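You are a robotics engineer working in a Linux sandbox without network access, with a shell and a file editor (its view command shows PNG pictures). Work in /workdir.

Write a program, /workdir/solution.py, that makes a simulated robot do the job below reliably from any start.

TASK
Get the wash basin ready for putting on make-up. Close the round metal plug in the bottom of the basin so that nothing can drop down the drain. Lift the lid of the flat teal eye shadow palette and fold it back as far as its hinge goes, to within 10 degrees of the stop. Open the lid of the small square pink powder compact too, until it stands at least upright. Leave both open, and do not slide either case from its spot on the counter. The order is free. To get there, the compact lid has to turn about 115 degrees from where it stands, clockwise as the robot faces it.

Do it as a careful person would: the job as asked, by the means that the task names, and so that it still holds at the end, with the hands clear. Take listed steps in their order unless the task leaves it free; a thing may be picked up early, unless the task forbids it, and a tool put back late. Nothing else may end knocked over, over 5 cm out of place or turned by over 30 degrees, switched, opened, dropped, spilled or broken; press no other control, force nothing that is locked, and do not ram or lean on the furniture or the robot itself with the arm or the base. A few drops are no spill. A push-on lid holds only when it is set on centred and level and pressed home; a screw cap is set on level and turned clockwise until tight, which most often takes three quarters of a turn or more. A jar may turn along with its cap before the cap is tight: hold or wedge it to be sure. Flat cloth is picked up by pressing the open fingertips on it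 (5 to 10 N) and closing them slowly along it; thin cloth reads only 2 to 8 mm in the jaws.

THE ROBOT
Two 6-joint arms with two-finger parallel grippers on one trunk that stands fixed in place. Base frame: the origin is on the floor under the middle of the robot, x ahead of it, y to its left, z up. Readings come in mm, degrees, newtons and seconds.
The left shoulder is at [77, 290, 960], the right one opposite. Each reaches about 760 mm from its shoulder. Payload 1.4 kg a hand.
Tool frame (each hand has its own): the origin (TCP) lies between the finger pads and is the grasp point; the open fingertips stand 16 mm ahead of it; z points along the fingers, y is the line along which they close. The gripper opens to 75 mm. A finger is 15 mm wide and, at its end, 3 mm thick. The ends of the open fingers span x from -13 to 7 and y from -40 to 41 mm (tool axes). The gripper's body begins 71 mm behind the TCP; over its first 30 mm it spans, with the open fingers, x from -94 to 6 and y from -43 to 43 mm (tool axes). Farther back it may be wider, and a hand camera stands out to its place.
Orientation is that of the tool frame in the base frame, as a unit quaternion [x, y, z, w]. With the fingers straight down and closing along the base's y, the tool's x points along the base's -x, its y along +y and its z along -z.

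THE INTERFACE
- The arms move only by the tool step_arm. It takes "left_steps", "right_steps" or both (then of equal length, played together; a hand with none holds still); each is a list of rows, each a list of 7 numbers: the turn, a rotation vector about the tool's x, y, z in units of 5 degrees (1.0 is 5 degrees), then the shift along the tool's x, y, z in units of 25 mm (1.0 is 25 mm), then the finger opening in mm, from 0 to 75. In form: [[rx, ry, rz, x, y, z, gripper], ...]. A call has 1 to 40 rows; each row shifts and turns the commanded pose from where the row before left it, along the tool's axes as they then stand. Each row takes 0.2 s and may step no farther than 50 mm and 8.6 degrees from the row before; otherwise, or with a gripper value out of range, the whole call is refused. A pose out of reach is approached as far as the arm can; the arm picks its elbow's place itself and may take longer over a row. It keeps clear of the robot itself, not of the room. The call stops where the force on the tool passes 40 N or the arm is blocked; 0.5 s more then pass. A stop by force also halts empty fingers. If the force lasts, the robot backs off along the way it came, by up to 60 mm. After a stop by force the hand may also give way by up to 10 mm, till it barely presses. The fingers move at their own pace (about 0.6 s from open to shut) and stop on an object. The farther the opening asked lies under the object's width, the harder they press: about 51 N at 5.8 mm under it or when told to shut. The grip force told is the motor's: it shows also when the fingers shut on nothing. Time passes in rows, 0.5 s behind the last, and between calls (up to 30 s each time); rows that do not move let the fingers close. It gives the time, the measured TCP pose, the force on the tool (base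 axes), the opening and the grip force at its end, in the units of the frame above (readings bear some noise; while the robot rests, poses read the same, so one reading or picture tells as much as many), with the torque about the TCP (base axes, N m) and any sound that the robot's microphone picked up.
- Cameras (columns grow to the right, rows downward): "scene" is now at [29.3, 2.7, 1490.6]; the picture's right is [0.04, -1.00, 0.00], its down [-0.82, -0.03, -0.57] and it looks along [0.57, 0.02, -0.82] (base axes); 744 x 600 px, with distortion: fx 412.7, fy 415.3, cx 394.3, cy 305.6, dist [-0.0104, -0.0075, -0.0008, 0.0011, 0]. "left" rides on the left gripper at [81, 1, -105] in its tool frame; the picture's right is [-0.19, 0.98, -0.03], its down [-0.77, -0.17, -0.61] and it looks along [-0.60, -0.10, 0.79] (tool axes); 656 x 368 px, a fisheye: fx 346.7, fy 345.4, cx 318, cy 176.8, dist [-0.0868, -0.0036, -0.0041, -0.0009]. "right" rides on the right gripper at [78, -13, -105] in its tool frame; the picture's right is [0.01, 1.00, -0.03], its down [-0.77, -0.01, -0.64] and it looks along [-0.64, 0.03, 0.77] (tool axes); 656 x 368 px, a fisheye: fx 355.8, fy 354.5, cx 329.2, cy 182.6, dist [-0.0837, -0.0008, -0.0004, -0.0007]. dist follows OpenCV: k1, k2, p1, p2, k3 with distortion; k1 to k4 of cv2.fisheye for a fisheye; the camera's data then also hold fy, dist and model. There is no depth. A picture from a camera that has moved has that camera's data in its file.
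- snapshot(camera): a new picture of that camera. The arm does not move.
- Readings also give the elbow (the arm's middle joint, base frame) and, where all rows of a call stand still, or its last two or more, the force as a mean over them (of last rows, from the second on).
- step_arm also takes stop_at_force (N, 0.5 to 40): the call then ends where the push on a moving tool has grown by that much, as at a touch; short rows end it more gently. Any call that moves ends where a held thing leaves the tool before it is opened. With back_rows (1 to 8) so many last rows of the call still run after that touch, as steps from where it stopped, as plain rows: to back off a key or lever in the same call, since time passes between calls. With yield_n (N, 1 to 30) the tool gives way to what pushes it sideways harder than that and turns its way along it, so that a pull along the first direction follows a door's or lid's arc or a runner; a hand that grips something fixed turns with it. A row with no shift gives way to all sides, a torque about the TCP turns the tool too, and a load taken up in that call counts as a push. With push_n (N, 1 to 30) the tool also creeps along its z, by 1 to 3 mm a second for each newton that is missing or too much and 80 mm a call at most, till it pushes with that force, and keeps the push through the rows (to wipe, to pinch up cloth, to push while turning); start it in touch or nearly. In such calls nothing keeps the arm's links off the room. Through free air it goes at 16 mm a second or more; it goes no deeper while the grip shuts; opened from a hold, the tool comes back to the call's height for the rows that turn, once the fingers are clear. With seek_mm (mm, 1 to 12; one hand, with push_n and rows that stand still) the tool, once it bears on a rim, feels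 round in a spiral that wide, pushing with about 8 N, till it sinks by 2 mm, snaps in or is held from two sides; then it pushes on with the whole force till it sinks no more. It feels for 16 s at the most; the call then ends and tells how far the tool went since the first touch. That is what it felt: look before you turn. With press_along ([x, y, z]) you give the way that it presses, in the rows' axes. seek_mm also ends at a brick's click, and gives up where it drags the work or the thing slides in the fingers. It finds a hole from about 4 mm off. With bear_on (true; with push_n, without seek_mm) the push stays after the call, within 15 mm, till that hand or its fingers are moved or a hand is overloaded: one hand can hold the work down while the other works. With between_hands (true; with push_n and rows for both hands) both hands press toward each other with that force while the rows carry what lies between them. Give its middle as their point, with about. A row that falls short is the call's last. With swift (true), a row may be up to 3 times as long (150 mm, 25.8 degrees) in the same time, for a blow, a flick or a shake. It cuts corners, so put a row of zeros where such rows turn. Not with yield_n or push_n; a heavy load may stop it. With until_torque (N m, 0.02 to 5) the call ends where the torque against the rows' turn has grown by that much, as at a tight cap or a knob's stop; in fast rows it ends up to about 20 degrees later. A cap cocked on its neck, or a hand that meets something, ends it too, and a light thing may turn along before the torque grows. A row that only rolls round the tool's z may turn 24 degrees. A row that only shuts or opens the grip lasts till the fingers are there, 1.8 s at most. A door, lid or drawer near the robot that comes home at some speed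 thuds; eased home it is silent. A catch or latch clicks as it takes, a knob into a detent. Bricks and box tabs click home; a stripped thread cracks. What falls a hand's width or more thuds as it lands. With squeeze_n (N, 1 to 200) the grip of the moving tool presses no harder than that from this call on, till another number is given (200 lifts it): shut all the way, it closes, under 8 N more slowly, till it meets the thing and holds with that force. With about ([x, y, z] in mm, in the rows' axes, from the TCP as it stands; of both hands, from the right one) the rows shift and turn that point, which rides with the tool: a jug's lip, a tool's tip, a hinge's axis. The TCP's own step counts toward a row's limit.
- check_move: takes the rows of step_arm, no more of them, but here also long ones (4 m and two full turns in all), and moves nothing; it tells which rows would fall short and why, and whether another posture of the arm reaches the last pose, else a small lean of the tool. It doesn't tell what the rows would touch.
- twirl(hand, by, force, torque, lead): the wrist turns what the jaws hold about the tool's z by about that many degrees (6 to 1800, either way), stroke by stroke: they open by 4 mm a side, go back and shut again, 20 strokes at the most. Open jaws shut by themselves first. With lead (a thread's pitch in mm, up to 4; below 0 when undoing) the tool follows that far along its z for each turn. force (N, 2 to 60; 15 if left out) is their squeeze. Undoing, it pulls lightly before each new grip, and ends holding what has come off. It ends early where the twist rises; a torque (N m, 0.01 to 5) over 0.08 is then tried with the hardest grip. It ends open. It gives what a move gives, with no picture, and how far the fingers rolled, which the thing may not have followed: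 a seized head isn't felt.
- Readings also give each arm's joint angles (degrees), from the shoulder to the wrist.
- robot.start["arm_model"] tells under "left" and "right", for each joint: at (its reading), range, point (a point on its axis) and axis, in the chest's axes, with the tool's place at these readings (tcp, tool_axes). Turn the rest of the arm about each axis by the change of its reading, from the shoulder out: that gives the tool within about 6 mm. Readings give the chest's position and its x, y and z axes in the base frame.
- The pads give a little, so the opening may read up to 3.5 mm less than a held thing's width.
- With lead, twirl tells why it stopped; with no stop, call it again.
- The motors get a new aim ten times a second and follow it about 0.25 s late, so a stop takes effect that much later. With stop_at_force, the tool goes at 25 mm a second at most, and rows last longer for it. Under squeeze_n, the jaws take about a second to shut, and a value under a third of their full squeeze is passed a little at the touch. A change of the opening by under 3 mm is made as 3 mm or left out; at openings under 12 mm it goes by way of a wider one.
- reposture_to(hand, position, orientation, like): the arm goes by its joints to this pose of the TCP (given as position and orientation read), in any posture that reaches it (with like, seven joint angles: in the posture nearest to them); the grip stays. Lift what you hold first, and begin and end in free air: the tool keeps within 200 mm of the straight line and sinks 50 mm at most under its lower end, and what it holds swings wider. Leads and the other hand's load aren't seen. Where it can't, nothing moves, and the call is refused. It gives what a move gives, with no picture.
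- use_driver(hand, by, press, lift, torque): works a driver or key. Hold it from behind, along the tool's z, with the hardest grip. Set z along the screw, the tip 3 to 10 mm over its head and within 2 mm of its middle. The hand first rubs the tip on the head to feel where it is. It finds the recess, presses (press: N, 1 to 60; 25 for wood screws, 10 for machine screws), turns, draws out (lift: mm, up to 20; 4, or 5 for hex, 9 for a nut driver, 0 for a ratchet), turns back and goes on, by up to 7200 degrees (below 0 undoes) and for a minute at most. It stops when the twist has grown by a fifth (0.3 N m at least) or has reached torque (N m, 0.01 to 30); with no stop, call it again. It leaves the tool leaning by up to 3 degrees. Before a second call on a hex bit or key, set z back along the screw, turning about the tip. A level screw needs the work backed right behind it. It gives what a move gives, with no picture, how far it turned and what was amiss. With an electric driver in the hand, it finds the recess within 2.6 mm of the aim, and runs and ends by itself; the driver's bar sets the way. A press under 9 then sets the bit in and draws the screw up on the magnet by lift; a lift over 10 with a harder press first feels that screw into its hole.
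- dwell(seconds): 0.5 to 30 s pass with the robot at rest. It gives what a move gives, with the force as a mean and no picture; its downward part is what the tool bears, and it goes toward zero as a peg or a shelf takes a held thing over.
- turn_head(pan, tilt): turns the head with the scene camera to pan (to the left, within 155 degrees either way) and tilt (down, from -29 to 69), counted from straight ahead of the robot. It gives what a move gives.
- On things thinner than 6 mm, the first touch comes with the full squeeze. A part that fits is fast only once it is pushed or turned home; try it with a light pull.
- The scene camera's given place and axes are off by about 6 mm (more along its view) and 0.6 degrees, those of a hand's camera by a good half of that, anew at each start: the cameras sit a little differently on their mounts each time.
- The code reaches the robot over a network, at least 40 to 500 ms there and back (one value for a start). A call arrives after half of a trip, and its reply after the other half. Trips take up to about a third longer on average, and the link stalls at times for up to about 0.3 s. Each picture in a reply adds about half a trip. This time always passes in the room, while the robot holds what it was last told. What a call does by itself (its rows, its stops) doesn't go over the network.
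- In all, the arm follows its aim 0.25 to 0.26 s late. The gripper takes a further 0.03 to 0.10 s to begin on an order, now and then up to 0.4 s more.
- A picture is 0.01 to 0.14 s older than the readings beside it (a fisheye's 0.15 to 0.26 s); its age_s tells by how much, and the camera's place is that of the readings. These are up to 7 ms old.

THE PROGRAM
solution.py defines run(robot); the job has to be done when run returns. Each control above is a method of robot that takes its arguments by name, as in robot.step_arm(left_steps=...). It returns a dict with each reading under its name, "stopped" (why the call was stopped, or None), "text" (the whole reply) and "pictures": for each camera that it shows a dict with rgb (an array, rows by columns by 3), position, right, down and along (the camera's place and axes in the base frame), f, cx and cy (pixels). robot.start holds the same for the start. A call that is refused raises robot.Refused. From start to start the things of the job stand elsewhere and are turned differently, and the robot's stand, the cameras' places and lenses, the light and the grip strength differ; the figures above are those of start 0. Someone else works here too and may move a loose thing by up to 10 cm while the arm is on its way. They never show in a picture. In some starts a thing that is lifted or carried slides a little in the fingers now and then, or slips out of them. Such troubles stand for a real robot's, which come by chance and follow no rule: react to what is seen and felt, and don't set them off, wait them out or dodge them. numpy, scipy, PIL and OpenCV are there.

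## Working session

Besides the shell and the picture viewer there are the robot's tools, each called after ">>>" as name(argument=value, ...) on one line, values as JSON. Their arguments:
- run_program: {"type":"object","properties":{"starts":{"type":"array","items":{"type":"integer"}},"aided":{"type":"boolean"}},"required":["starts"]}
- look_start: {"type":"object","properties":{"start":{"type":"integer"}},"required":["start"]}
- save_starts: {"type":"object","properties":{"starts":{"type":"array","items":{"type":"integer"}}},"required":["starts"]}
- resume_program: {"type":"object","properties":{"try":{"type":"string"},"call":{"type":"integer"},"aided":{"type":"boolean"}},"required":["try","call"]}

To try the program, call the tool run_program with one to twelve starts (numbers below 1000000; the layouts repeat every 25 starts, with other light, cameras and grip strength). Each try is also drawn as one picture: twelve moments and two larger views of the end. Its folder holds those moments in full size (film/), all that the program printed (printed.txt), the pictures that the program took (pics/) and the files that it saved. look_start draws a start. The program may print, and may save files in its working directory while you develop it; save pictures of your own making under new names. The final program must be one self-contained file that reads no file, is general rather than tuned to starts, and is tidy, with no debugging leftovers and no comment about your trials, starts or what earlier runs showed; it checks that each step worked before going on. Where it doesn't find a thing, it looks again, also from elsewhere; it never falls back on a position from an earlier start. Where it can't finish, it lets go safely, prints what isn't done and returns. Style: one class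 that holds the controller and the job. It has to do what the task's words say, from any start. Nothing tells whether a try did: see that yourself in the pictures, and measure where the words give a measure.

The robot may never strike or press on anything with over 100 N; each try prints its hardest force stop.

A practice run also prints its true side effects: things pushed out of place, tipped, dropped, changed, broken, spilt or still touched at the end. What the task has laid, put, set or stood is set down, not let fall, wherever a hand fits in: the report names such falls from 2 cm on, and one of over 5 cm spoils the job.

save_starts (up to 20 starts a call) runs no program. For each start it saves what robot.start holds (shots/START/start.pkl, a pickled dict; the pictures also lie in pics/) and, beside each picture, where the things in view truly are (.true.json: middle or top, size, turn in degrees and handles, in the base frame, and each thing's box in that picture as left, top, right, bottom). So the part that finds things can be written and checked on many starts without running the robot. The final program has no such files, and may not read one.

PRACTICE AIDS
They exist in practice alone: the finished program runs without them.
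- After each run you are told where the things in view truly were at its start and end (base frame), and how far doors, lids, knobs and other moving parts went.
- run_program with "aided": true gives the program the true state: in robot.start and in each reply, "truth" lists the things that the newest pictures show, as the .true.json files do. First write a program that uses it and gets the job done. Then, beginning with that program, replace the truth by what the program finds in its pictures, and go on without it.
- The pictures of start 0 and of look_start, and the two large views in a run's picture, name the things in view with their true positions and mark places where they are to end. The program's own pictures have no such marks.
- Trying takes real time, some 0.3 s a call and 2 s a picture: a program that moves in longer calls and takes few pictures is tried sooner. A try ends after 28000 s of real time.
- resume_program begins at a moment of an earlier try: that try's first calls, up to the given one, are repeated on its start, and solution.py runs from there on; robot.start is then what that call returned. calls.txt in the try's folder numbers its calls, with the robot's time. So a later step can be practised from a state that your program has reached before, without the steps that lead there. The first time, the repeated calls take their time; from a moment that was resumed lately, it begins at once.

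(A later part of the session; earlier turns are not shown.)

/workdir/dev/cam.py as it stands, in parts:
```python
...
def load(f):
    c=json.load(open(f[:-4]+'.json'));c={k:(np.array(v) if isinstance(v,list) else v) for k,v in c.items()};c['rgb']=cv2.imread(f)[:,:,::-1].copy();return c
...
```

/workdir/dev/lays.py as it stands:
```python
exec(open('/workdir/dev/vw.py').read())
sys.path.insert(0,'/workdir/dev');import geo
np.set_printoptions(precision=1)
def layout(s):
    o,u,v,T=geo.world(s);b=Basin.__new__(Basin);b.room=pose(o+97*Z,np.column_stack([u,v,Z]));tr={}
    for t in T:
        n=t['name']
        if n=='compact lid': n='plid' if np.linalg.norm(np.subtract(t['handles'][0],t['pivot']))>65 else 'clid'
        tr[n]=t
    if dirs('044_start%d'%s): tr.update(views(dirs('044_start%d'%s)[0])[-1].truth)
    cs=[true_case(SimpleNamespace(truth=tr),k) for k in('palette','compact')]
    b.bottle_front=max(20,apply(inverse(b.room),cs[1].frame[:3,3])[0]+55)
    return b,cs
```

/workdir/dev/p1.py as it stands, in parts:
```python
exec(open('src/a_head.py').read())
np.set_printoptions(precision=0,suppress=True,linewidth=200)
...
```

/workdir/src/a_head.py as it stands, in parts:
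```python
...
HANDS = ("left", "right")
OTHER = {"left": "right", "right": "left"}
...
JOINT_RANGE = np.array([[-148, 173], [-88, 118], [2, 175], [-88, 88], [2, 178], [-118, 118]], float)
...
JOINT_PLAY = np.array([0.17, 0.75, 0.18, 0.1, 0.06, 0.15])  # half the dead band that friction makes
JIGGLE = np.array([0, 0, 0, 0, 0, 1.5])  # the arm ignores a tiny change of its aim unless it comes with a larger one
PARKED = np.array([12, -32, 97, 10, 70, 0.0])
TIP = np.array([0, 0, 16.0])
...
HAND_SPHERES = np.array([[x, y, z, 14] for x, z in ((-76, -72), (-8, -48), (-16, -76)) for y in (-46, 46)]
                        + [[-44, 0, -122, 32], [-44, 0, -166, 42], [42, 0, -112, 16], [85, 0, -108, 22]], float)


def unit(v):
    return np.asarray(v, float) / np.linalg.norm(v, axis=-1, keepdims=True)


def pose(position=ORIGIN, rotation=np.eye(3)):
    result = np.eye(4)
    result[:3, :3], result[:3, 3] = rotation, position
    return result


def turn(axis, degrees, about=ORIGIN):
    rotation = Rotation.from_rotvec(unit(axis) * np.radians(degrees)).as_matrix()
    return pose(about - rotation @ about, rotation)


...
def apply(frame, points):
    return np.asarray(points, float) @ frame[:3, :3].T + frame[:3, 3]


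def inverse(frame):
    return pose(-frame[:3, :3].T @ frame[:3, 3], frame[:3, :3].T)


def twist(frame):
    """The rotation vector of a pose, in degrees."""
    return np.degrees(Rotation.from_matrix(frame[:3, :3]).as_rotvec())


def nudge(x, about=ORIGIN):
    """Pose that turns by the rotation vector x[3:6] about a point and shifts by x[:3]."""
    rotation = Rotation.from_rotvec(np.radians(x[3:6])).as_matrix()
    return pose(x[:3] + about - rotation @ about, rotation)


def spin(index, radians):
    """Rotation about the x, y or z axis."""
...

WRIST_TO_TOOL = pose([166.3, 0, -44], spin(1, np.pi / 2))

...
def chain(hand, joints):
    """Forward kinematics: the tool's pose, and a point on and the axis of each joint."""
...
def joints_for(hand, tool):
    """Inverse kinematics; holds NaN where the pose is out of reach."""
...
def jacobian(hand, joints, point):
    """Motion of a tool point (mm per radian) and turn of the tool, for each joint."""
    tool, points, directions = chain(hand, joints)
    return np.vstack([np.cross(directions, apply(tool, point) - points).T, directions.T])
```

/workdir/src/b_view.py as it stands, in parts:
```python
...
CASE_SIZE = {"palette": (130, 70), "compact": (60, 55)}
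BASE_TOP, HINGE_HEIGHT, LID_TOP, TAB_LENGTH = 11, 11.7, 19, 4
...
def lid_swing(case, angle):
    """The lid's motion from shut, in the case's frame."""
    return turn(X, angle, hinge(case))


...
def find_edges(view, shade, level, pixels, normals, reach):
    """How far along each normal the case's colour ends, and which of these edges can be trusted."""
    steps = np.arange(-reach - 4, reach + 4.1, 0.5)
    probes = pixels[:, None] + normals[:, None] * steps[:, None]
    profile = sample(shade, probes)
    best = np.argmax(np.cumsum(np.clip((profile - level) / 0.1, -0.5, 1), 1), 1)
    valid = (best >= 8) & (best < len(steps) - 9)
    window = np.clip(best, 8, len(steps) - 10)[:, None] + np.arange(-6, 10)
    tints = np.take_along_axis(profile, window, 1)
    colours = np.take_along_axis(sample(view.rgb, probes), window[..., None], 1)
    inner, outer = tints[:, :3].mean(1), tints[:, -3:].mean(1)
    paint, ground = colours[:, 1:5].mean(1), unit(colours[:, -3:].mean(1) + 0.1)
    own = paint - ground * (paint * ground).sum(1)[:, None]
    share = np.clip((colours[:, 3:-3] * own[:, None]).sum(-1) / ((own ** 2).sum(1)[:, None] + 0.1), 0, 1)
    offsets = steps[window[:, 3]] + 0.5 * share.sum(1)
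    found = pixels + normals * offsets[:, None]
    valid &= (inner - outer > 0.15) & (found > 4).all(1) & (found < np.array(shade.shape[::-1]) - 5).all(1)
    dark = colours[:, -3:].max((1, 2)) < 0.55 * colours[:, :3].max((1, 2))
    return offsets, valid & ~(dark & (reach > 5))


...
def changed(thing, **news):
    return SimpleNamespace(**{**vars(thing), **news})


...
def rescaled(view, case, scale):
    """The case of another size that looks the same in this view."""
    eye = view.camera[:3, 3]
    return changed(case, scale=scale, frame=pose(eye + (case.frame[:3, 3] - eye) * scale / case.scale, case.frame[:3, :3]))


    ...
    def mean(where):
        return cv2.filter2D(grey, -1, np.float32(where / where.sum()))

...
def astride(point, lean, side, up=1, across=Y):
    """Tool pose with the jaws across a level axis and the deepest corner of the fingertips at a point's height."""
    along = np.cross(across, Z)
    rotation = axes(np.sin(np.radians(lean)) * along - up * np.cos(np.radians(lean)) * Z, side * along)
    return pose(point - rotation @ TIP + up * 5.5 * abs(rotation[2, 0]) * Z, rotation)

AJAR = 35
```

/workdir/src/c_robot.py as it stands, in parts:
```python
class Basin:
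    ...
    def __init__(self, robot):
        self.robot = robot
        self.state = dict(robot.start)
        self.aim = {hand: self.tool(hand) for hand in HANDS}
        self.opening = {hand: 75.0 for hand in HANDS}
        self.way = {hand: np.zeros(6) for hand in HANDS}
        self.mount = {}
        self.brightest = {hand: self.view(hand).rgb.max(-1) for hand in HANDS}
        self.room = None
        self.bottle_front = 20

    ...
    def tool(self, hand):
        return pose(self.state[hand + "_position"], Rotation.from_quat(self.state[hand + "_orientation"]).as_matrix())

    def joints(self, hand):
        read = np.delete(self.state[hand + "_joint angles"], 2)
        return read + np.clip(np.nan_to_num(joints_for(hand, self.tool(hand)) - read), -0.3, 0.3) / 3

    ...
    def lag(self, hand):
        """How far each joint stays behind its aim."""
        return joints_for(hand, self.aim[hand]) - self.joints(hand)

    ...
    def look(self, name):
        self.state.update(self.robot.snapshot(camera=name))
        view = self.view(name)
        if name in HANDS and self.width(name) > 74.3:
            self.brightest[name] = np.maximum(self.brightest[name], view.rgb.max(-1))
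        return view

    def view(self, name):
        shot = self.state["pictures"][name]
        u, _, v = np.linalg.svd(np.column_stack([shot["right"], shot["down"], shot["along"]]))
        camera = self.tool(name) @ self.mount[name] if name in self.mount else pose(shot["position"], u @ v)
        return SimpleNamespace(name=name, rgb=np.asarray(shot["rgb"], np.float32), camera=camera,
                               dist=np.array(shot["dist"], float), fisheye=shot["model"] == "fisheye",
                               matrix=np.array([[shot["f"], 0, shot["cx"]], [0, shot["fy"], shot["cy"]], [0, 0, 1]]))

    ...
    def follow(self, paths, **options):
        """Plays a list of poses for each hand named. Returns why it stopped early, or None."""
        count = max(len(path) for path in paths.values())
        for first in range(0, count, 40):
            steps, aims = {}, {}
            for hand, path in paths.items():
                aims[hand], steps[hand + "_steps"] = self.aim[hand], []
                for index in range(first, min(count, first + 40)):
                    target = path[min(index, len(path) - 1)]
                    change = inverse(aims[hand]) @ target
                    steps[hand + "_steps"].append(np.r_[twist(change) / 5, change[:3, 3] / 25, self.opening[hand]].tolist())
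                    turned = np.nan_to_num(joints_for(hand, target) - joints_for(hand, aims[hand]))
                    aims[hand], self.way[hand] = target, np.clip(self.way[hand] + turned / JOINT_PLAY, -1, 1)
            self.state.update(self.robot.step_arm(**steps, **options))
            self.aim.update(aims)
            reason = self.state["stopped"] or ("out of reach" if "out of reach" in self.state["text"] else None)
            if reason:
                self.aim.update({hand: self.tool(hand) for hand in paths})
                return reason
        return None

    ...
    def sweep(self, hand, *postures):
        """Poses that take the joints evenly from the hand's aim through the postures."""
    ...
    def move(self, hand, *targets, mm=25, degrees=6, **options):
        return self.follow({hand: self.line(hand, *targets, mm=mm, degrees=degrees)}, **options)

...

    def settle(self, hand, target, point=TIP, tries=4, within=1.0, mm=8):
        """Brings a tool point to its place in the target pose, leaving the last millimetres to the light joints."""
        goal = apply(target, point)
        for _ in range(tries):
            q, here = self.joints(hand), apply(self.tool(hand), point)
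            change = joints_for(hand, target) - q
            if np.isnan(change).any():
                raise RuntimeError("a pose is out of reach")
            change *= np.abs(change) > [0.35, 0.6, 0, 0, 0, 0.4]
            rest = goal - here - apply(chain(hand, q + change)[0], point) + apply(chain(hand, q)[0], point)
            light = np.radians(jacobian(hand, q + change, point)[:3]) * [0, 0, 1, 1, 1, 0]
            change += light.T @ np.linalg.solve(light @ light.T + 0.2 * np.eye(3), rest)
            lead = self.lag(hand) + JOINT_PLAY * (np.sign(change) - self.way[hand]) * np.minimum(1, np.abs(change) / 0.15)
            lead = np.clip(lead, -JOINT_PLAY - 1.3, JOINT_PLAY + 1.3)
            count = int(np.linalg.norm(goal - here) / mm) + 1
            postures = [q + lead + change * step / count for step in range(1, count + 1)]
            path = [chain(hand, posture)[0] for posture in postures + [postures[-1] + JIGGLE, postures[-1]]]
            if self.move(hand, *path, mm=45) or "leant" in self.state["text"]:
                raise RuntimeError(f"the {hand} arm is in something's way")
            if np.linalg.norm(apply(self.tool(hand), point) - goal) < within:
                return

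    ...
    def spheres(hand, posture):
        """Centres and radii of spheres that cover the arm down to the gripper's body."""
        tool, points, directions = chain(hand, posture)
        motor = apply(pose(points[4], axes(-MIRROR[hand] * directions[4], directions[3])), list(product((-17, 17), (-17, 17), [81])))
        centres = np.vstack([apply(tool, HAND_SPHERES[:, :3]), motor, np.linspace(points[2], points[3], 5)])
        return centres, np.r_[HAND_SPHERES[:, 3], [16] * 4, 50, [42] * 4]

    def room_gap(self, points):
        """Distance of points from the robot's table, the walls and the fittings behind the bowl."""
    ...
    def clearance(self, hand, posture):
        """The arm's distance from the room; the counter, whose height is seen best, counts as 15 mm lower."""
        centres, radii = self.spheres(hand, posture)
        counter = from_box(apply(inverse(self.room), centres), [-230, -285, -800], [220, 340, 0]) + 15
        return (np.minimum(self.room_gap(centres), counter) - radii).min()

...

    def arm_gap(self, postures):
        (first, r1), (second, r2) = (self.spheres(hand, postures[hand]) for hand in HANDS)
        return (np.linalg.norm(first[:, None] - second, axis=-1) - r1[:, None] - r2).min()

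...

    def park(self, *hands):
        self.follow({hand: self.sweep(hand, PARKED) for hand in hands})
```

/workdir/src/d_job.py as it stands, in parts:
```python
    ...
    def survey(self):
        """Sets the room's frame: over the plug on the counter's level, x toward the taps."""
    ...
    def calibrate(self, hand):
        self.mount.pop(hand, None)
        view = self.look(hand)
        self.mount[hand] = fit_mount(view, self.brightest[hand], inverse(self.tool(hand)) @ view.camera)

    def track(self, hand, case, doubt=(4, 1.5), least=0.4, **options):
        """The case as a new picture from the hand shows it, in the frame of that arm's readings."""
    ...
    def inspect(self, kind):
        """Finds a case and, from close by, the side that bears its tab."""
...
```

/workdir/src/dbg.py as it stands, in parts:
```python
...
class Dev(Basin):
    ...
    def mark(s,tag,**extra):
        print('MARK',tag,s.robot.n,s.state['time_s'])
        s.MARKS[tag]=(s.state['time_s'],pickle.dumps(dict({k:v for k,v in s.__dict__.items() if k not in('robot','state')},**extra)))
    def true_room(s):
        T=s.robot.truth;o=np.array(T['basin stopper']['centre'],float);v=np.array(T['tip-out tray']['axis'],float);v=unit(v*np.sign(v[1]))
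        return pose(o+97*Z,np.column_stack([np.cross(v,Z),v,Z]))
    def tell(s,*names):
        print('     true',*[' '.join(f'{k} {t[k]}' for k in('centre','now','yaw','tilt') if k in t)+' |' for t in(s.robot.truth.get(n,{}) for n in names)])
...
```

View /workdir/dev/t.png

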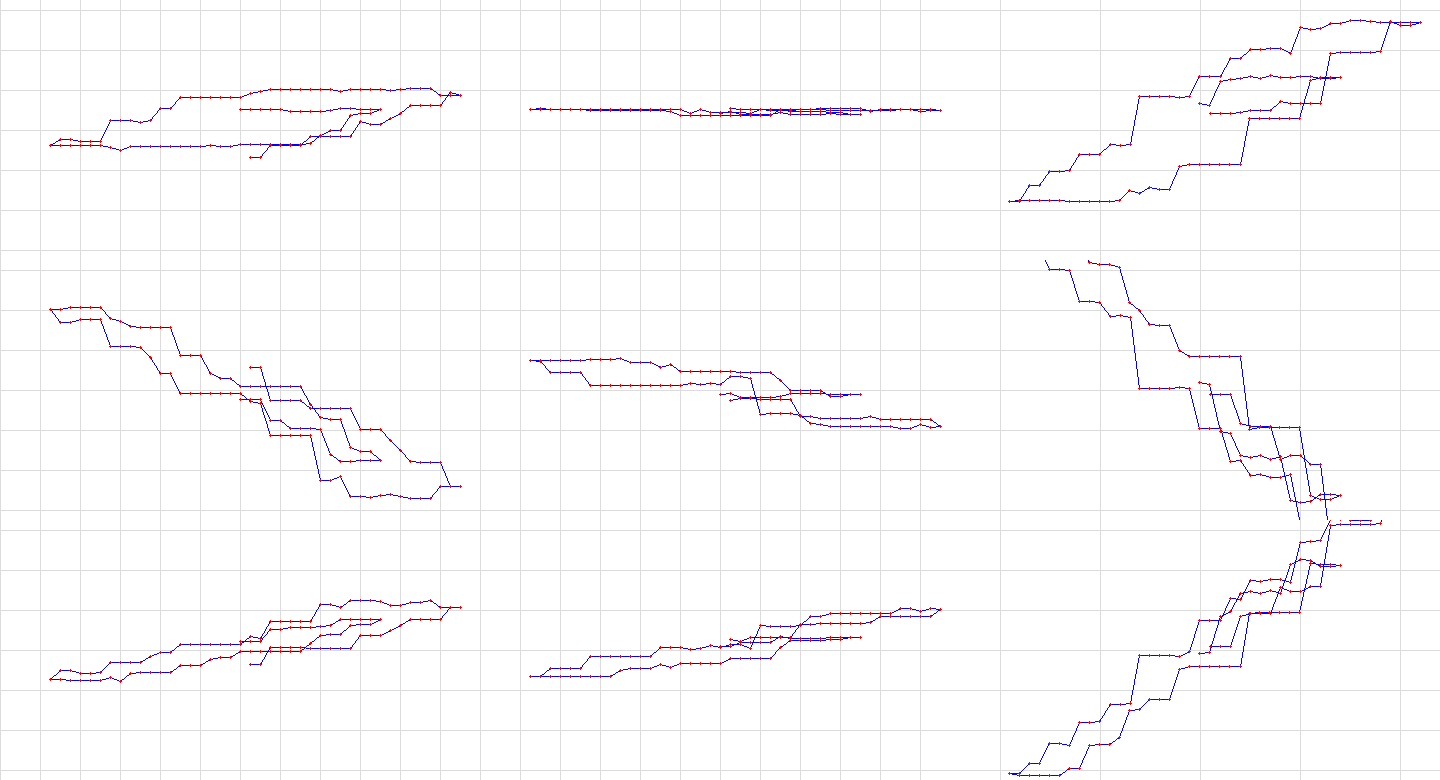

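```bash
cd /workdir; python - <<'E'
p='src/c_robot.py';s=open(p).read()
a=s.index('            change *= np.abs(change) > [0.35');b=s.index('            if self.move(hand, *path, mm=45) or')
s=s[:a]+'''            coarse = np.linalg.norm(goal - here) > 5
            change *= np.abs(change) > ([0.35, 0.5, 0, 0, 0, 0.4] if coarse else [0.5, 1.2, 2, 1.5, 0, 0.6])
            rest = goal - here - apply(chain(hand, q + change)[0], point) + apply(chain(hand, q)[0], point)
            light = np.radians(jacobian(hand, q + change, point)[:3]) * [0, 0, 1, 1, 1, 0]
            change += light.T @ np.linalg.solve(light @ light.T + 0.3 * np.eye(3), rest) * (1 if coarse else V[0])
            lead = self.lag(hand) + JOINT_PLAY * (np.sign(change) - self.way[hand]) * (np.abs(change) > V[1])
            lead = np.clip(lead, -JOINT_PLAY - 1.3, JOINT_PLAY + 1.3)
            count = int(np.linalg.norm(goal - here) / mm) + 1
            postures = [q + lead + change * step / count for step in range(1, count + 1)]
            if V[3]:
                postures += [postures[-1], postures[-1] - JOINT_PLAY * np.eye(6)[1] * (np.sign(change[1]) or self.way[hand][1])]
            path = [chain(hand, posture)[0] for posture in postures + [postures[-1] + JIGGLE * V[2], postures[-1]]]
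'''+s[b:]
s=s.replace('''                    steps[hand + "_steps"].append(np.r_[twist(change) / 5, change[:3, 3] / 25, self.opening[hand]].tolist())
''','''                    row = np.r_[twist(change) / 5, change[:3, 3] / 25, self.opening[hand]].round(2)
                    steps[hand + "_steps"].append(row.tolist())
                    target = aims[hand] @ nudge(np.r_[25 * row[3:6], 5 * row[:3]])
''')
open(p,'w').write(s)
E
cat > dev/j4.py <<'E'
def job(b):
  global V
  h='left'
  for q0 in ([-33,52,47,54,82,-40],[15,5,115,20,60,20]):
    b.follow({h:b.sweep(h,np.array(q0,float))});T=b.tool(h)
    for V in ((.7,.6,0,0),(.7,.6,1,0),(.7,.6,0,1),(.7,.6,1,1)):
        rg=np.random.default_rng(0);E=[]
        for i in range(14):
            t=pose(rg.uniform(-9,9,3))@T;e=[]
            for k in range(4): b.settle(h,t,tries=1);e.append(apply(b.tool(h),TIP)-apply(t,TIP))
            E.append(e)
        E=np.array(E)@spin(2,np.radians(-q0[0]));print(V,*np.sqrt((E**2).mean(0)),'max',np.abs(E).max((0,2)),'best',np.minimum.accumulate(np.linalg.norm(E,axis=2),1).max(0),b.lag(h))
E
src/mk j4
```

```text
(no output)
```

>>> run_program(starts=[6], aided=true)

```text
start 6: the program ran to its end; ended at 664 s after 450 calls; force stops 0; side effects: none; picture: runs/055_start6/film.png
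truly, at the start (base frame, mm): basin stopper middle [532.0, 342.0, 703.0], slid to 14.0 (shut 0.0, open 14.0); compact lid middle [513.0, 607.0, 817.0], turned to -0.0 degrees (shut 0.0, open 115.0); compact lid middle [438.0, 104.0, 816.0], turned to -0.0 degrees (shut 0.0, open 115.0); powder compact middle [438.0, 104.0, 806.0], turned 75.0 degrees; tip-out tray middle [333.0, 392.0, 667.0], turned to -0.0 degrees (shut 0.0, open 40.0); soap pump middle [605.0, 150.0, 974.0], slid to -0.0 (shut 0.0, open 12.0); soap bottle middle [606.0, 143.0, 877.0], turned -113.0 degrees; eye shadow palette middle [513.0, 606.0, 807.0], turned 173.0 degrees; bathroom light switch middle [280.0, 686.0, 1205.0], turned to 50.0 degrees (shut 0.0, open 50.0); fan switch middle [332.0, 683.0, 1195.0], turned to -0.0 degrees (shut 0.0, open 50.0); bath soap box middle [691.0, 113.0, 1057.0], turned -93.0 degrees
truly, at the end (base frame, mm): basin stopper middle [532.0, 342.0, 703.0], slid to 14.0 (shut 0.0, open 14.0); compact lid middle [513.0, 607.0, 817.0], turned to -0.0 degrees (shut 0.0, open 115.0); compact lid middle [438.0, 104.0, 816.0], turned to -0.0 degrees (shut 0.0, open 115.0); powder compact middle [438.0, 104.0, 806.0], turned 75.0 degrees; soap pump middle [605.0, 150.0, 974.0], slid to -0.0 (shut 0.0, open 12.0); soap bottle middle [606.0, 143.0, 877.0], turned -113.0 degrees; small rubber duck middle [684.0, 180.0, 1060.0], turned -123.0 degrees; bath soap box middle [691.0, 113.0, 1057.0], turned -93.0 degrees; cold basin tap middle [681.0, 251.0, 849.0], turned to 0.0 degrees (shut 0.0, open 120.0); toothbrush middle [717.0, 215.0, 1132.0], turned -3.0 degrees; tip-out tray middle [333.0, 392.0, 667.0], turned to -0.0 degrees (shut 0.0, open 40.0); sprayer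 trigger middle [583.0, -170.0, 687.0], turned to -0.0 degrees (shut 0.0, open 9.0); bidet sprayer middle [618.0, -161.0, 667.0], turned 177.0 degrees
truly, parts that move: basin stopper slides from 0 (shut) to 14 (open) mm: 14 at the start, 14 to 14 on the way, 14 at the end; compact lid turns from 0 (shut) to 115 (open) degrees: -0 at the start, -0 to -0 on the way, -0 at the end; compact lid turns from 0 (shut) to 115 (open) degrees: -0 at the start, -0 to -0 on the way, -0 at the end; tip-out tray turns from 0 (shut) to 40 (open) degrees: -0 at the start, -0 to -0 on the way, -0 at the end; soap pump slides from 0 (shut) to 12 (open) mm: -0 at the start, -0 to -0 on the way, -0 at the end; bathroom light switch turns from 0 (shut) to 50 (open) degrees: 50 at the start, 50 to 50 on the way, 50 at the end; fan switch turns from 0 (shut) to 50 (open) degrees: -0 at the start, -0 to -0 on the way, -0 at the end; hot basin tap turns from 0 (shut) to 120 (open) degrees: 0 at the start, 0 to 0 on the way, 0 at the end
0.7, 0.6, 0, 1) [1.3 1.6 3.6] [1.1 0.5 3.2] [0.8 0.5 3.1] [1.  0.4 2.1] max [6.3 6.5 7.4 4.4] best [6.7 4.8 3.8 3.5] [-0.1  0.3 -1.9  1.1 -0.1  0.1]
(0.7, 0.6, 1, 1) [1.7 1.2 4. ] [1.7 0.7 3.6] [1.9 0.6 2.9] [1.4 0.7 2.6] max [7.4 8.7 7.  6.8] best [8.3 3.5 3.2 3.2] [ 0.   0.3 -1.6  1.1 -0.1 -0.2]
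(0.7, 0.6, 0, 0) [1.4 1.1 3.7] [0.8 0.6 2.7] [1.3 0.6 2.7] [0.8 0.5 1.4] max [7.  5.  5.5 3.2] best [7.2 4.3 4.2 3.2] [-0.3  0.3 -0.6  0.6  0.  -0.2]
(0.7, 0.6, 1, 0) [1.3 1.1 3.5] [1.  0.8 2.7] [0.8 0.6 2. ] [0.8 0.5 1.8] max [6.5 4.7 5.  4.7] best [6.7 4.2 3.2 2.5] [-0.2  0.2 -0.7  0.5 -0.2 -0.6]
(0.7, 0.6, 0, 1) [1.4 1.7 2.4] [0.8 0.7 1.2] [1.2 0.5 1.6] [1.  0.4 1.2] max [5.2 2.7 3.9 3. ] best [5.4 2.9 2.9 2.7] [-0.2  0.  -0.   0.3  0.1 -0.1]
(0.7, 0.6, 1, 1) [1.1 0.9 2.7] [0.6 0.8 1.1] [0.6 0.7 1.2] [1.2 0.5 1.1] max [5.2 2.7 2.8 3.2] best [5.3 3.  3.  1.6] [-0.3  0.  -0.1  0.6 -0.2 -0.7]
```

```bash
cd /workdir; dev/last | head -3;  cat > /tmp/p.py <<'E'
exec(open('/workdir/dev/vw.py').read())
L=pickle.load(open('runs/055_start6/log.pkl','rb'))['log']
P=np.array([e['aim'][:3,3]-e['tool'][:3,3] for e in L]);G=np.array([e['lag'] for e in L]);Q=np.array([e['q'] for e in L])
for a in range(1,450,56): print(P[a:a+56].mean(0),G[a:a+56].mean(0),G[a:a+56].std(0))
for i in range(230,250): print((Q[i]+G[i]-Q[i-1]-G[i-1])[1:4],(Q[i]-Q[i-1])[1:4],G[i][1:4])
E
python /tmp/p.py
```

```text
(0.7, 0.6, 0, 0) [1.4 1.5 4.3] [1.  0.6 2. ] [0.9 0.4 1.7] [1.  0.3 3.7] max [12.1  4.   4.5  9.7] best [12.8  3.5  2.8  2.2] [-0.  -0.9 -0.2 -0.2  0.1  0.1]
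(0.7, 0.6, 1, 0) [1.2 1.  3.8] [1.  0.7 3. ] [1.3 0.7 3.1] [0.9 0.5 1.9] max [5.2 5.8 7.6 3.4] best [5.8 5.4 5.3 3.1] [ 0.  -0.6 -0.3  0.4 -0.1 -0.2]
(0.7, 0.6, 0, 1) [1.3 1.6 3.6] [1.1 0.5 3.2] [0.8 0.5 3.1] [1.  0.4 2.1] max [6.3 6.5 7.4 4.4] best [6.7 4.8 3.8 3.5] [-0.1  0.3 -1.9  1.1 -0.1  0.1]
[ 0.3 -0.2  2. ] [ 0.  -0.2 -0.   0.  -0.   0. ] [0.1 0.7 0.4 0.3 0.3 0.2]
[0.3 0.7 3.4] [-0.  -0.1 -0.4  0.2 -0.  -0.3] [0.1 0.5 0.4 0.3 0.1 0.1]
[0.8 0.9 3.9] [-0.   0.1 -0.9  0.5 -0.1 -0. ] [0.1 0.2 0.5 0.4 0.2 0.1]
[1.3 1.4 3.1] [-0.   0.5 -1.6  0.9 -0.1 -0.3] [0.1 0.3 0.5 0.4 0.1 0.1]
[0.9 1.6 1.3] [-0.3  0.1 -0.4  0.6 -0.2 -0.3] [0.2 0.4 0.3 0.3 0.3 0.2]
[0.9 1.9 2.3] [-0.3 -0.2 -0.3  0.4 -0.3 -0.6] [0.1 0.4 0.3 0.2 0.2 0.2]
[1.3 1.6 1.8] [-0.3 -0.  -0.4  0.4 -0.2 -0.3] [0.1 0.2 0.3 0.3 0.3 0.2]
[0.7 1.8 2.2] [-0.3 -0.2 -0.3  0.5 -0.2 -0.5] [0.1 0.2 0.3 0.2 0.1 0.1]
[-0.4  1.9 -0.4] [-0.3  0.  -0.1  0.6 -0.2 -0.7] [0. 0. 0. 0. 0. 0.]
[-3.3 -0.1  5. ] [-3.3  0.   4.7] [-0.6 -0.2  0.8]
[ 0.  -0.2  0.1] [-0.2  0.   0.1] [-0.4 -0.4  0.9]
[ 0.  -0.  -0.1] [ 0. -0.  0.] [-0.4 -0.4  0.8]
[-0.   0.  -0.2] [ 0.1 -0.   0. ] [-0.4 -0.4  0.6]
[ 4.2 -1.8 -1. ] [ 3.4 -1.4 -0.6] [ 0.4 -0.8  0.2]
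[-2.1 -0.4 -0.2] [-1.  -0.5 -0.1] [-0.7 -0.7  0.2]
[-0.   0.5 -0.5] [-0.2  0.1 -0.4] [-0.5 -0.3  0.1]
[ 0.   0.7 -0.6] [-0.   0.4 -0.6] [-0.5 -0.   0. ]
[ 3.9  0.1 -1.3] [ 2.8  0.5 -1.7] [ 0.6 -0.4  0.4]
[ 0.  -1.   0.9] [ 0.  -0.2  0.3] [ 0.6 -1.3  1.1]
[ 0.  -0.7  0.8] [ 0.4 -1.2  1.2] [ 0.3 -0.7  0.6]
[-0.  -0.2  0.3] [0. 0. 0.] [ 0.3 -0.9  1. ]
[-2.8 -1.2  0.6] [-2.  -1.1  0.8] [-0.6 -1.   0.8]
[-0.   0.5 -1.1] [-0.   0.1 -0.7] [-0.6 -0.6  0.3]
[-0.   0.6 -0.6] [ 0.   0.1 -0.4] [-0.6 -0.   0.2]
[ 0.   0.5 -0.3] [-0.1  0.7 -0.6] [-0.5 -0.3  0.5]
[-2.2  2.8  1.6] [-2.   2.6  1.2] [-0.7 -0.1  0.9]
[ 0.  -0.1  0.5] [-0.3  0.2  0.2] [-0.4 -0.4  1.2]
[-0.  0.  0.] [-0.   0.   0.2] [-0.4 -0.4  1.1]
[ 0.  0. -0.] [ 0.  -0.   0.1] [-0.4 -0.3  1. ]
```

```bash
cd /workdir
python - <<'E'
import re
p='src/c_robot.py';s=open(p).read()
a=s.index('            coarse = np.linalg.norm');b=s.index('            if self.move(hand, *path, mm=45) or')
s=s[:a]+'''            coarse = np.linalg.norm(goal - here) > 5
            change *= np.abs(change) > ([0.35, 0.5, 0, 0, 0, 0.4] if coarse else [0.5, 1.2, 2, 1.5, 0, 0.6])
            rest = goal - here - apply(chain(hand, q + change)[0], point) + apply(chain(hand, q)[0], point)
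            light = np.radians(jacobian(hand, q + change, point)[:3]) * [0, 0, 1, 1, 1, 0]
            change += light.T @ np.linalg.solve(light @ light.T + 0.3 * np.eye(3), rest - 0.3 * (not coarse) * (goal - here))
            lead = self.lag(hand) + JOINT_PLAY * (np.sign(change) - self.way[hand]) * (np.abs(change) > 0.5)
            lead = np.clip(lead, -MOST_LEAD, MOST_LEAD)
            count = int(max(np.linalg.norm(goal - here) / mm, np.abs(change).max() / 4)) + 1
            postures = [q + lead + change * min(1, step / count) for step in range(1, count + 2)]
            eased = postures[-1] - JOINT_PLAY * np.eye(6)[1] * (np.sign(change[1]) or self.way[hand][1])
            path = [chain(hand, posture)[0] for posture in postures + [eased, eased]]
'''+s[b:]
s=s.replace('''                    row = np.r_[twist(change) / 5, change[:3, 3] / 25, self.opening[hand]].round(2)
                    steps[hand + "_steps"].append(row.tolist())
                    target = aims[hand] @ nudge(np.r_[25 * row[3:6], 5 * row[:3]])
''','''                    steps[hand + "_steps"].append(np.r_[twist(change) / 5, change[:3, 3] / 25, self.opening[hand]].tolist())
''')
s=s.replace("tries=4, within=1.0, mm=8","tries=4, within=1.5, mm=8")
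s=s.replace("        self.mount = {}\n","        self.mount = {}\n        self.held = {}\n")
a=s.index('    def arm_gap(');b=s.index('    def park(')
s=s[:a]+'''    def tip_spheres(self, hand, posture):
        """Centres and radii of spheres that cover the fingers and what they hold."""
        balls = np.vstack([FINGER_SPHERES] + ([case_spheres(self.held[hand])] if hand in self.held else []))
        return apply(chain(hand, posture)[0], balls[:, :3]), balls[:, 3]

    def travel(self, hand, goal):
        """Takes the arm to a posture, by a detour where the room or the other arm is in the way."""
        def parts(side, posture):
            return [np.concatenate(both) for both in zip(self.spheres(side, posture), self.tip_spheres(side, posture))]

        def gap(posture):
            centres, radii = self.tip_spheres(hand, posture)
            free = (np.minimum(self.room_gap(centres), centres[:, 2] - self.room[2, 3] - 70) - radii).min()
            return self.clearance(hand, posture), free, sphere_gap(parts(hand, posture), other)

        def risk(route):
            gaps = np.array([gap(q) for a, b in zip(route, route[1:]) for q in np.linspace(a, b, 10)])
            gone = np.cumsum(np.repeat(np.abs(np.diff(route, axis=0)).max(1), 10) / 9 * (np.arange(len(gaps)) % 10 > 0))[:, None]
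            wanted = np.minimum(np.minimum(gaps[0] + 0.5 * gone, gaps[-1] + 0.5 * (gone[-1] - gone)), 40)
            return (wanted - gaps).max()

        start, other = self.joints(hand), parts(OTHER[hand], self.joints(OTHER[hand]))
        chance, best, least = np.random.default_rng(0), np.linspace(start, goal, 4), np.inf
        for attempt in range(250):
            route = best.copy()
            if attempt:
                route[1:3] += chance.uniform() * (chance.normal(0, 14, (2, 6)) + chance.uniform(0, 0.4) * (PARKED - best[1:3]))
                route[1:3] = np.clip(route[1:3], JOINT_RANGE[:, 0] + [8, 8, 25, 8, 8, 8], JOINT_RANGE[:, 1] - 8)
            cost = risk(route)
            if cost < least - 1:
                best, least = route, cost
            if least < 4:
                break
        reason = self.follow({hand: self.sweep(hand, *best[1:])})
        if reason:
            raise RuntimeError(f"the {hand} arm was stopped on its way: {reason}")

'''+s[b:]
open(p,'w').write(s)

p='src/a_head.py';s=open(p).read()
s=re.sub(r'JIGGLE = .*\n','MOST_LEAD = np.array([1.5, 2.2, 2.6, 2.2, 1.6, 1.6])\n',s)
s=s.replace('''[85, 0, -108, 22]], float)
''','''[85, 0, -108, 22]], float)
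FINGER_SPHERES = np.array([[x, y, z, r] for x, z, r in ((-3, 2, 14), (-22, -32, 24)) for y in (-38, 38)], float)
FINGER_SHAPE = np.array([[6, 0, 16], [-5, 0, 16], [-85, 0, -71], [6, 0, -71.0]])
''')
s=s.replace('''WRIST_TO_TOOL =''','''def sphere_gap(first, second):
    return (np.linalg.norm(first[0][:, None] - second[0], axis=-1) - first[1][:, None] - second[1]).min()


WRIST_TO_TOOL =''')
open(p,'w').write(s)

p='src/b_view.py';s=open(p).read()
s=s.replace('''    best = np.argmax(np.cumsum(np.clip((profile - level) / 0.1, -0.5, 1), 1), 1)
''','''    gathered = np.cumsum(np.clip((profile - level) / 0.1, -0.5, 1), 1)
    best = np.argmax(gathered - np.minimum.accumulate(gathered, 1), 1)
''')
s=s[:s.index('\nAJAR = 35')]
open(p,'w').write(s)
E
cat > src/b_ways.py <<'E'


AJAR, STOP = 60, 115


def case_spheres(case):
    """Spheres (x, y, z, radius) that cover a case."""
    width, depth = CASE_SIZE[case.kind]
    base = np.array(list(product(np.linspace(12 - width / 2, width / 2 - 12, 4), (12 - depth / 2, depth / 2 - 12), [10]))) * case.scale
    return np.c_[apply(case.frame, np.vstack([base, apply(lid_swing(case, case.lid), base)])), np.full(16, 18)]


def finger_gap(first, second):
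    """Distance between the fingers of two tool poses, as seen along the case's depth."""
    shapes = [apply(tool, FINGER_SHAPE)[:, [0, 2]] for tool in (first, second)]
    normals = unit(np.vstack([np.roll(shape, 1, 0) - shape for shape in shapes])) @ [[0, 1], [-1, 0]]
    a, b = (shape @ normals.T for shape in shapes)
    return np.maximum(a.min(0) - b.max(0), b.min(0) - a.max(0)).max()


def edge_grip(case, x, lean, side, depth, up=1, roll=0, across=Y):
    """A pinch on two opposite edges of the shut case, from above (up = 1) or from below.

    With a roll above 0 the rear finger reaches deeper; depth is that of the other one. Where the
    jaws barely fit, the way brings the deeper finger to its edge first.
    """
    length = CASE_SIZE[case.kind] @ across[:2]
    span = length + TAB_LENGTH * (up > 0 and abs(x) < 5) * across[1]
    spare, along, lead = 75 - span * case.scale, np.cross(across, Z), -1 if roll < 0 else 1
    full = depth + span * np.sin(np.radians(abs(roll)))

    def stage(sunk, gap, tilt):
        tip = x * along - lead * (length * case.scale / 2 + gap) * across + (LID_TOP * case.scale * (up > 0) - up * sunk) * Z
        return turn(along, up * tilt, tip) @ astride(tip + 37.5 * lead * across, lean, side, up, across)

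    way = [stage(-14, spare / 2, roll), stage(full, spare / 2, roll)]
    if spare < 12:
        way[:1] = [stage(-10, 5, 10 * lead), stage(6, 4, 10 * lead), stage(6, -1.5, 10 * lead), stage(full - depth + 7, -1.5, roll)]
    return SimpleNamespace(way=way, frame=way[-1], out=unit(up * Z - way[-1][:3, 2]), span=span, opening=75, up=up, depth=depth,
                           cost=0.1 * abs(lean) + 0.15 * abs(x))


def face_grip(case, x, lean, side, lid):
    """A pinch on both faces of the lid when it stands at this angle."""
    front = CASE_SIZE[case.kind][1] * case.scale / 2
    edge = lid_swing(case, lid) @ pose([x, front, (HINGE_HEIGHT + LID_TOP) * case.scale / 2], spin(0, -np.pi / 2))
    way = [edge @ astride(-depth * Z, lean, side) for depth in (-20, 0.7 * front)]
    return SimpleNamespace(way=way, frame=way[-1], out=unit(edge[:3, 2] - way[-1][:3, 2]), span=LID_TOP - HINGE_HEIGHT, opening=40,
                           place=(x, lean, side), cost=0.1 * abs(lean) + 0.3 * abs(x))


def stand_off(grip, distance=45):
    return pose(distance * grip.out) @ grip.way[0]
E
cat > src/e_case.py <<'E'

    # ---- gripping a case

    @staticmethod
    def lifting_grips(case):
        if case.kind == "compact":
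            choices = [(0, 0, X), (0, 0, Y)]
        else:
            end = CASE_SIZE[case.kind][0] * case.scale / 2 - 10
            choices = product([side * x for x in (22, 36, end) for side in (-1, 1)], (-8, -4, 0, 4, 8), [Y])
        grips = []
        for (x, roll, across), lean, side, deepest in product(choices, range(-60, 61, 4), (1, -1), (17, 11)):
            depth = deepest - 1.1 * abs(roll)
            if depth > 6:
                grip = edge_grip(case, x, lean, side, depth, roll=roll, across=across)
                tab = apply(inverse(grip.frame), [[-7.5, 0, 17], [7.5, 0, 17]])[:, [0, 2]].tolist()
                if not x or max(cv2.pointPolygonTest(np.float32(FINGER_SHAPE[:, [0, 2]]), p, True) for p in tab) < -4 * (x * lean > 0):
                    grips.append(changed(grip, cost=grip.cost + 0.5 * abs(roll) + 17 - depth))
        return grips

    def best_grip(self, frame, grips, hands=HANDS):
        """The hand and the grip that suit a case in this pose best."""
        best = SimpleNamespace(score=-np.inf)
        for grip, hand in product(sorted(grips, key=lambda grip: grip.cost), hands):
            posture = joints_for(hand, frame @ grip.frame)
            slack = self.slack(posture)
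            score = min(slack, 25) - 2 * max(0, 14 - slack) - grip.cost
            if slack > 3 and score > best.score:
                gap = self.clearance(hand, posture)
                score -= max(0, 35 - gap) + 5 * max(0, 19 - gap)
                if gap > 0 and score > best.score and all(self.slack(joints_for(hand, frame @ tool)) > 2 for tool in grip.way):
                    best = changed(grip, hand=hand, score=score)
        if best.score == -np.inf:
            raise RuntimeError("no grip is within reach")
        return best

    def take(self, case, grip):
        """Follows a grip's way in, steering by the hand's camera, and pinches the case."""
        hand = grip.hand
        self.opening[hand] = 75.0
        self.travel(hand, joints_for(hand, case.frame @ stand_off(grip)))
        self.calibrate(hand)
        case = self.track(hand, case, (15, 4), lid_doubt=4 * bool(case.lid))
        self.opening[hand] = grip.opening
        self.settle(hand, case.frame @ stand_off(grip, 15), tries=1, mm=15)
        for tool in grip.way:
            case = self.track(hand, case)
            self.settle(hand, case.frame @ tool, tries=3, mm=4)
        case = self.track(hand, case)
        expected = grip.span * case.scale
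        width = self.grip(hand, max(0, expected - 9), squeeze_n=20) + 0.4
        if abs(width - expected) > 4.5:
            raise RuntimeError(f"the {hand} hand has missed the {case.kind}")
        if not self.held:
            case = rescaled(self.view(hand), case, width / grip.span)
        self.grip(hand, 0, squeeze_n=200)
        case = self.track(hand, case)
        self.held[hand] = changed(case, frame=inverse(self.tool(hand)) @ case.frame, grip=grip)

    def carried(self, hand):
        return changed(self.held[hand], frame=self.tool(hand) @ self.held[hand].frame)

    def release(self, hand):
        case = self.carried(hand)
        self.grip(hand, case.grip.opening)
        del self.held[hand]
        self.move(hand, pose(70 * case.frame[:3, :3] @ case.grip.out) @ self.aim[hand], mm=10)

    # ---- working with both hands

    def meeting(self, holder, grips, swing):
        """A posture in which the holder offers the case, and the other hand's grip on it."""
        hand, held, now, found = OTHER[holder], self.held[holder], self.joints(holder), []
        for rotation in Rotation.random(600, 1).as_matrix():
            for y, z in product((-80, 0, 80), (1000, 1100)):
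                frame = pose([370, y, z], rotation)
                offer = joints_for(holder, frame @ inverse(held.frame))
                ease = min(self.slack(offer), 35)
                for grip in grips if ease > 15 else ():
                    posture = joints_for(hand, frame @ grip.frame)
                    effort = 0.04 * (np.abs(offer - now).sum() + np.abs(posture - self.joints(hand)).sum())
                    if self.slack(posture) > 15:
                        found.append((ease + min(self.slack(posture), 45) - grip.cost - effort, frame, offer, grip))
        for _, frame, offer, grip in sorted(found, key=lambda item: -item[0]):
            tools = (grip.frame, stand_off(grip), lid_swing(held, swing / 2) @ grip.frame, lid_swing(held, swing / 2) @ stand_off(grip))
            opened = joints_for(holder, frame @ lid_swing(held, -swing / 2) @ inverse(held.frame))
            pairs = [{holder: q, hand: joints_for(hand, frame @ tool)} for q, tool in zip((offer, offer, opened, opened), tools)]
            if all(self.slack(q) > 12 and self.clearance(side, q) > 40 for pair in pairs for side, q in pair.items()) and all(
                    sphere_gap(*(self.spheres(*item) for item in pair.items())) > 20 for pair in pairs):
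                return offer, changed(grip, hand=hand)
        raise RuntimeError("the hands find no place to meet")

    def join(self, holder, grips, swing=0):
        """The free hand takes one of these grips on the case that the holder has."""
        offer, grip = self.meeting(holder, grips, swing)
        self.travel(grip.hand, PARKED)
        self.travel(holder, offer)
        self.take(self.carried(holder), grip)

    def unfold(self, upper, degrees):
        """Turns the lid, which the upper hand holds, and the base apart."""
        paths = {}
        for hand in HANDS:
            held, end = self.held[hand], degrees / 2 if hand == upper else -degrees / 2
            paths[hand] = [self.aim[hand] @ held.frame @ lid_swing(held, angle) @ inverse(held.frame) for angle in np.linspace(0, end, 20)]
        if self.follow(paths):
            raise RuntimeError("the hands were stopped while turning the lid")
E
cat > dev/j2.py <<'E'
KIND='palette'
def job(b):
  st=globals().get('FROM','')
  if not st:
    b.survey();print(inverse(b.true_room())@b.room[:,3])
    case=b.inspect(KIND);g=b.best_grip(case.frame,b.lifting_grips(case));h=b.h=g.hand;print(apply(g.frame,TIP),g.frame[:3,2]*100,g.score)
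    b.home=case;b.take(case,g)
    b.move(h,pose(40*Z-30*b.aim[h][:3,2])@b.aim[h],mm=10);b.track(h,b.carried(h));b.mark('up');st='up'
  h=b.h;o=OTHER[h]
  if st=='up':
    c=b.held[h];W=CASE_SIZE[KIND][0]
    G=[edge_grip(c,x,lean,side,7.5,-1,3) for x in (0,-10,10,-20,20) for lean in(-20,0,20) for side in(1,-1)]
    G=sorted([g for g in G if finger_gap(g.frame,inverse(c.frame))>7],key=lambda g:g.cost)[:6]
    b.join(h,G);b.look('scene');b.release(h);b.mark('base');st='base'
  if st=='base':
    c=b.held[o]
    G=[edge_grip(c,x,lean,side,6.5,1,3) for x in ((-22,22) if KIND=='palette' else [0]) for lean in(-20,0,20) for side in(1,-1)]
    G=sorted([g for g in G if finger_gap(g.frame,inverse(c.frame))>5],key=lambda g:g.cost)[:6]
    b.join(o,G,AJAR);b.mark('both');st='both'
  if st=='both':
    b.unfold(h,AJAR);b.look('scene');b.look(h);b.look(o);b.tell('plid');print(b.lag(h),b.lag(o),b.width(h),b.width(o));b.mark('ajar')
E
src/mk j2; cat > /tmp/p.py <<'E'
exec(open('dev/lays.py').read())
import time
for s in range(25):
    b,cs=layout(s);o='%2d'%s
    for c in cs:
        t=time.time()
        try:
            g=b.best_grip(c.frame,b.lifting_grips(c));q=joints_for(g.hand,c.frame@g.frame)
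            o+=' | k%.2f %s x%3.0f z%s d%2.0f sl%2.0f %2.0f cl%3.0f'%(c.scale,g.hand[0],apply(g.frame,TIP)[0],np.degrees(np.arcsin(g.frame[:2,2])).round().astype(int),g.depth,b.slack(q),b.slack(joints_for(g.hand,c.frame@stand_off(g))),b.clearance(g.hand,q))
        except RuntimeError: o+=' | k%.2f -'%c.scale
    print(o)
E
time python /tmp/p.py
```

```text
 0 | k0.99 l x-54 z[52 -5] d 8 sl20 27 cl 14 | k1.07 r x  0 z[0 0] d17 sl43 16 cl 53
 1 | k1.04 l x 22 z[-12   0] d17 sl30 31 cl 39 | k1.02 l x  0 z[0 0] d17 sl44 28 cl 68
 2 | k0.95 l x-22 z[28  0] d17 sl47 14 cl 39 | k1.02 r x  0 z[ 0 16] d17 sl28 10 cl 69
 3 | k1.01 - | k1.05 r x  0 z[0 0] d17 sl25 10 cl 67
 4 | k1.07 l x-22 z[56  2] d13 sl57 60 cl 32 | k0.95 r x  0 z[0 0] d17 sl40 24 cl 61
 5 | k1.02 - | k1.03 r x  0 z[0 0] d17 sl30 30 cl 43
 6 | k0.99 l x 22 z[20  8] d 8 sl28 23 cl 26 | k1.08 l x  0 z[0 0] d17 sl33 34 cl 44
 7 | k0.94 l x-22 z[28  0] d17 sl36 14 cl 55 | k1.00 r x  0 z[ 0 28] d17 sl31 29 cl 35
 8 | k0.94 l x 22 z[-36   0] d17 sl26 38 cl 49 | k1.02 l x  0 z[-40   0] d17 sl51 49 cl 38
 9 | k1.00 l x 55 z[-44   6] d 8 sl25 29 cl 34 | k1.05 r x  0 z[0 0] d17 sl37 22 cl 68
10 | k0.98 l x-36 z[40  0] d17 sl36 12 cl 38 | k0.98 r x  0 z[0 0] d17 sl41 26 cl 67
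11 | k0.96 l x 52 z[24  7] d 8 sl22 17 cl 14 | k0.93 l x  0 z[ 0 40] d17 sl57 61 cl 34
12 | k1.02 l x 22 z[-32   0] d17 sl25 37 cl 59 | k0.95 r x  0 z[-20   0] d17 sl31 17 cl 38
13 | k1.00 l x 36 z[48  5] d 8 sl33 37 cl 21 | k0.98 r x  0 z[0 0] d17 sl39 24 cl 67
14 | k0.93 l x-50 z[44  0] d17 sl40 45 cl 33 | k0.98 r x  0 z[  0 -24] d17 sl27 12 cl 41
15 | k1.00 l x-55 z[60  0] d17 sl60 65 cl 33 | k1.03 r x  0 z[0 0] d17 sl42 26 cl 68
16 | k1.00 l x-55 z[48  3] d13 sl24 35 cl 19 | k0.98 r x  0 z[0 0] d17 sl43 27 cl 60
17 | k1.01 l x-22 z[28  0] d17 sl69 52 cl 35 | k1.07 l x  0 z[0 0] d17 sl48 31 cl 64
18 | k1.05 - | k0.97 r x  0 z[0 0] d17 sl42 27 cl 55
19 | k1.00 l x-36 z[60  2] d13 sl50 52 cl 30 | k0.95 r x  0 z[0 0] d17 sl37 22 cl 56
20 | k1.04 l x-22 z[40  0] d17 sl64 63 cl 36 | k0.92 l x  0 z[  0 -24] d17 sl33 21 cl 42
21 | k0.99 l x 22 z[-8  8] d 8 sl27 18 cl 38 | k0.98 l x  0 z[0 0] d17 sl46 30 cl 67
22 | k1.04 l x-58 z[44  6] d 8 sl66 67 cl 27 | k1.03 l x  0 z[0 0] d17 sl26 26 cl 63
23 | k1.08 l x-60 z[-24  -7] d 8 sl13 14 cl 11 | k1.02 r x  0 z[-44   0] d17 sl19 18 cl 29
24 | k0.98 - | k1.07 r x  0 z[0 0] d17 sl38  9 cl 68
real	0m37.802s
user	0m37.766s
sys	0m0.132s
```

```bash
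cd /workdir; sed -i 's/ < -4 \* (x \* lean > 0):/ < -4:/' src/e_case.py; src/mk j2; ls runs | tail -1
```

```text
055_start6
```

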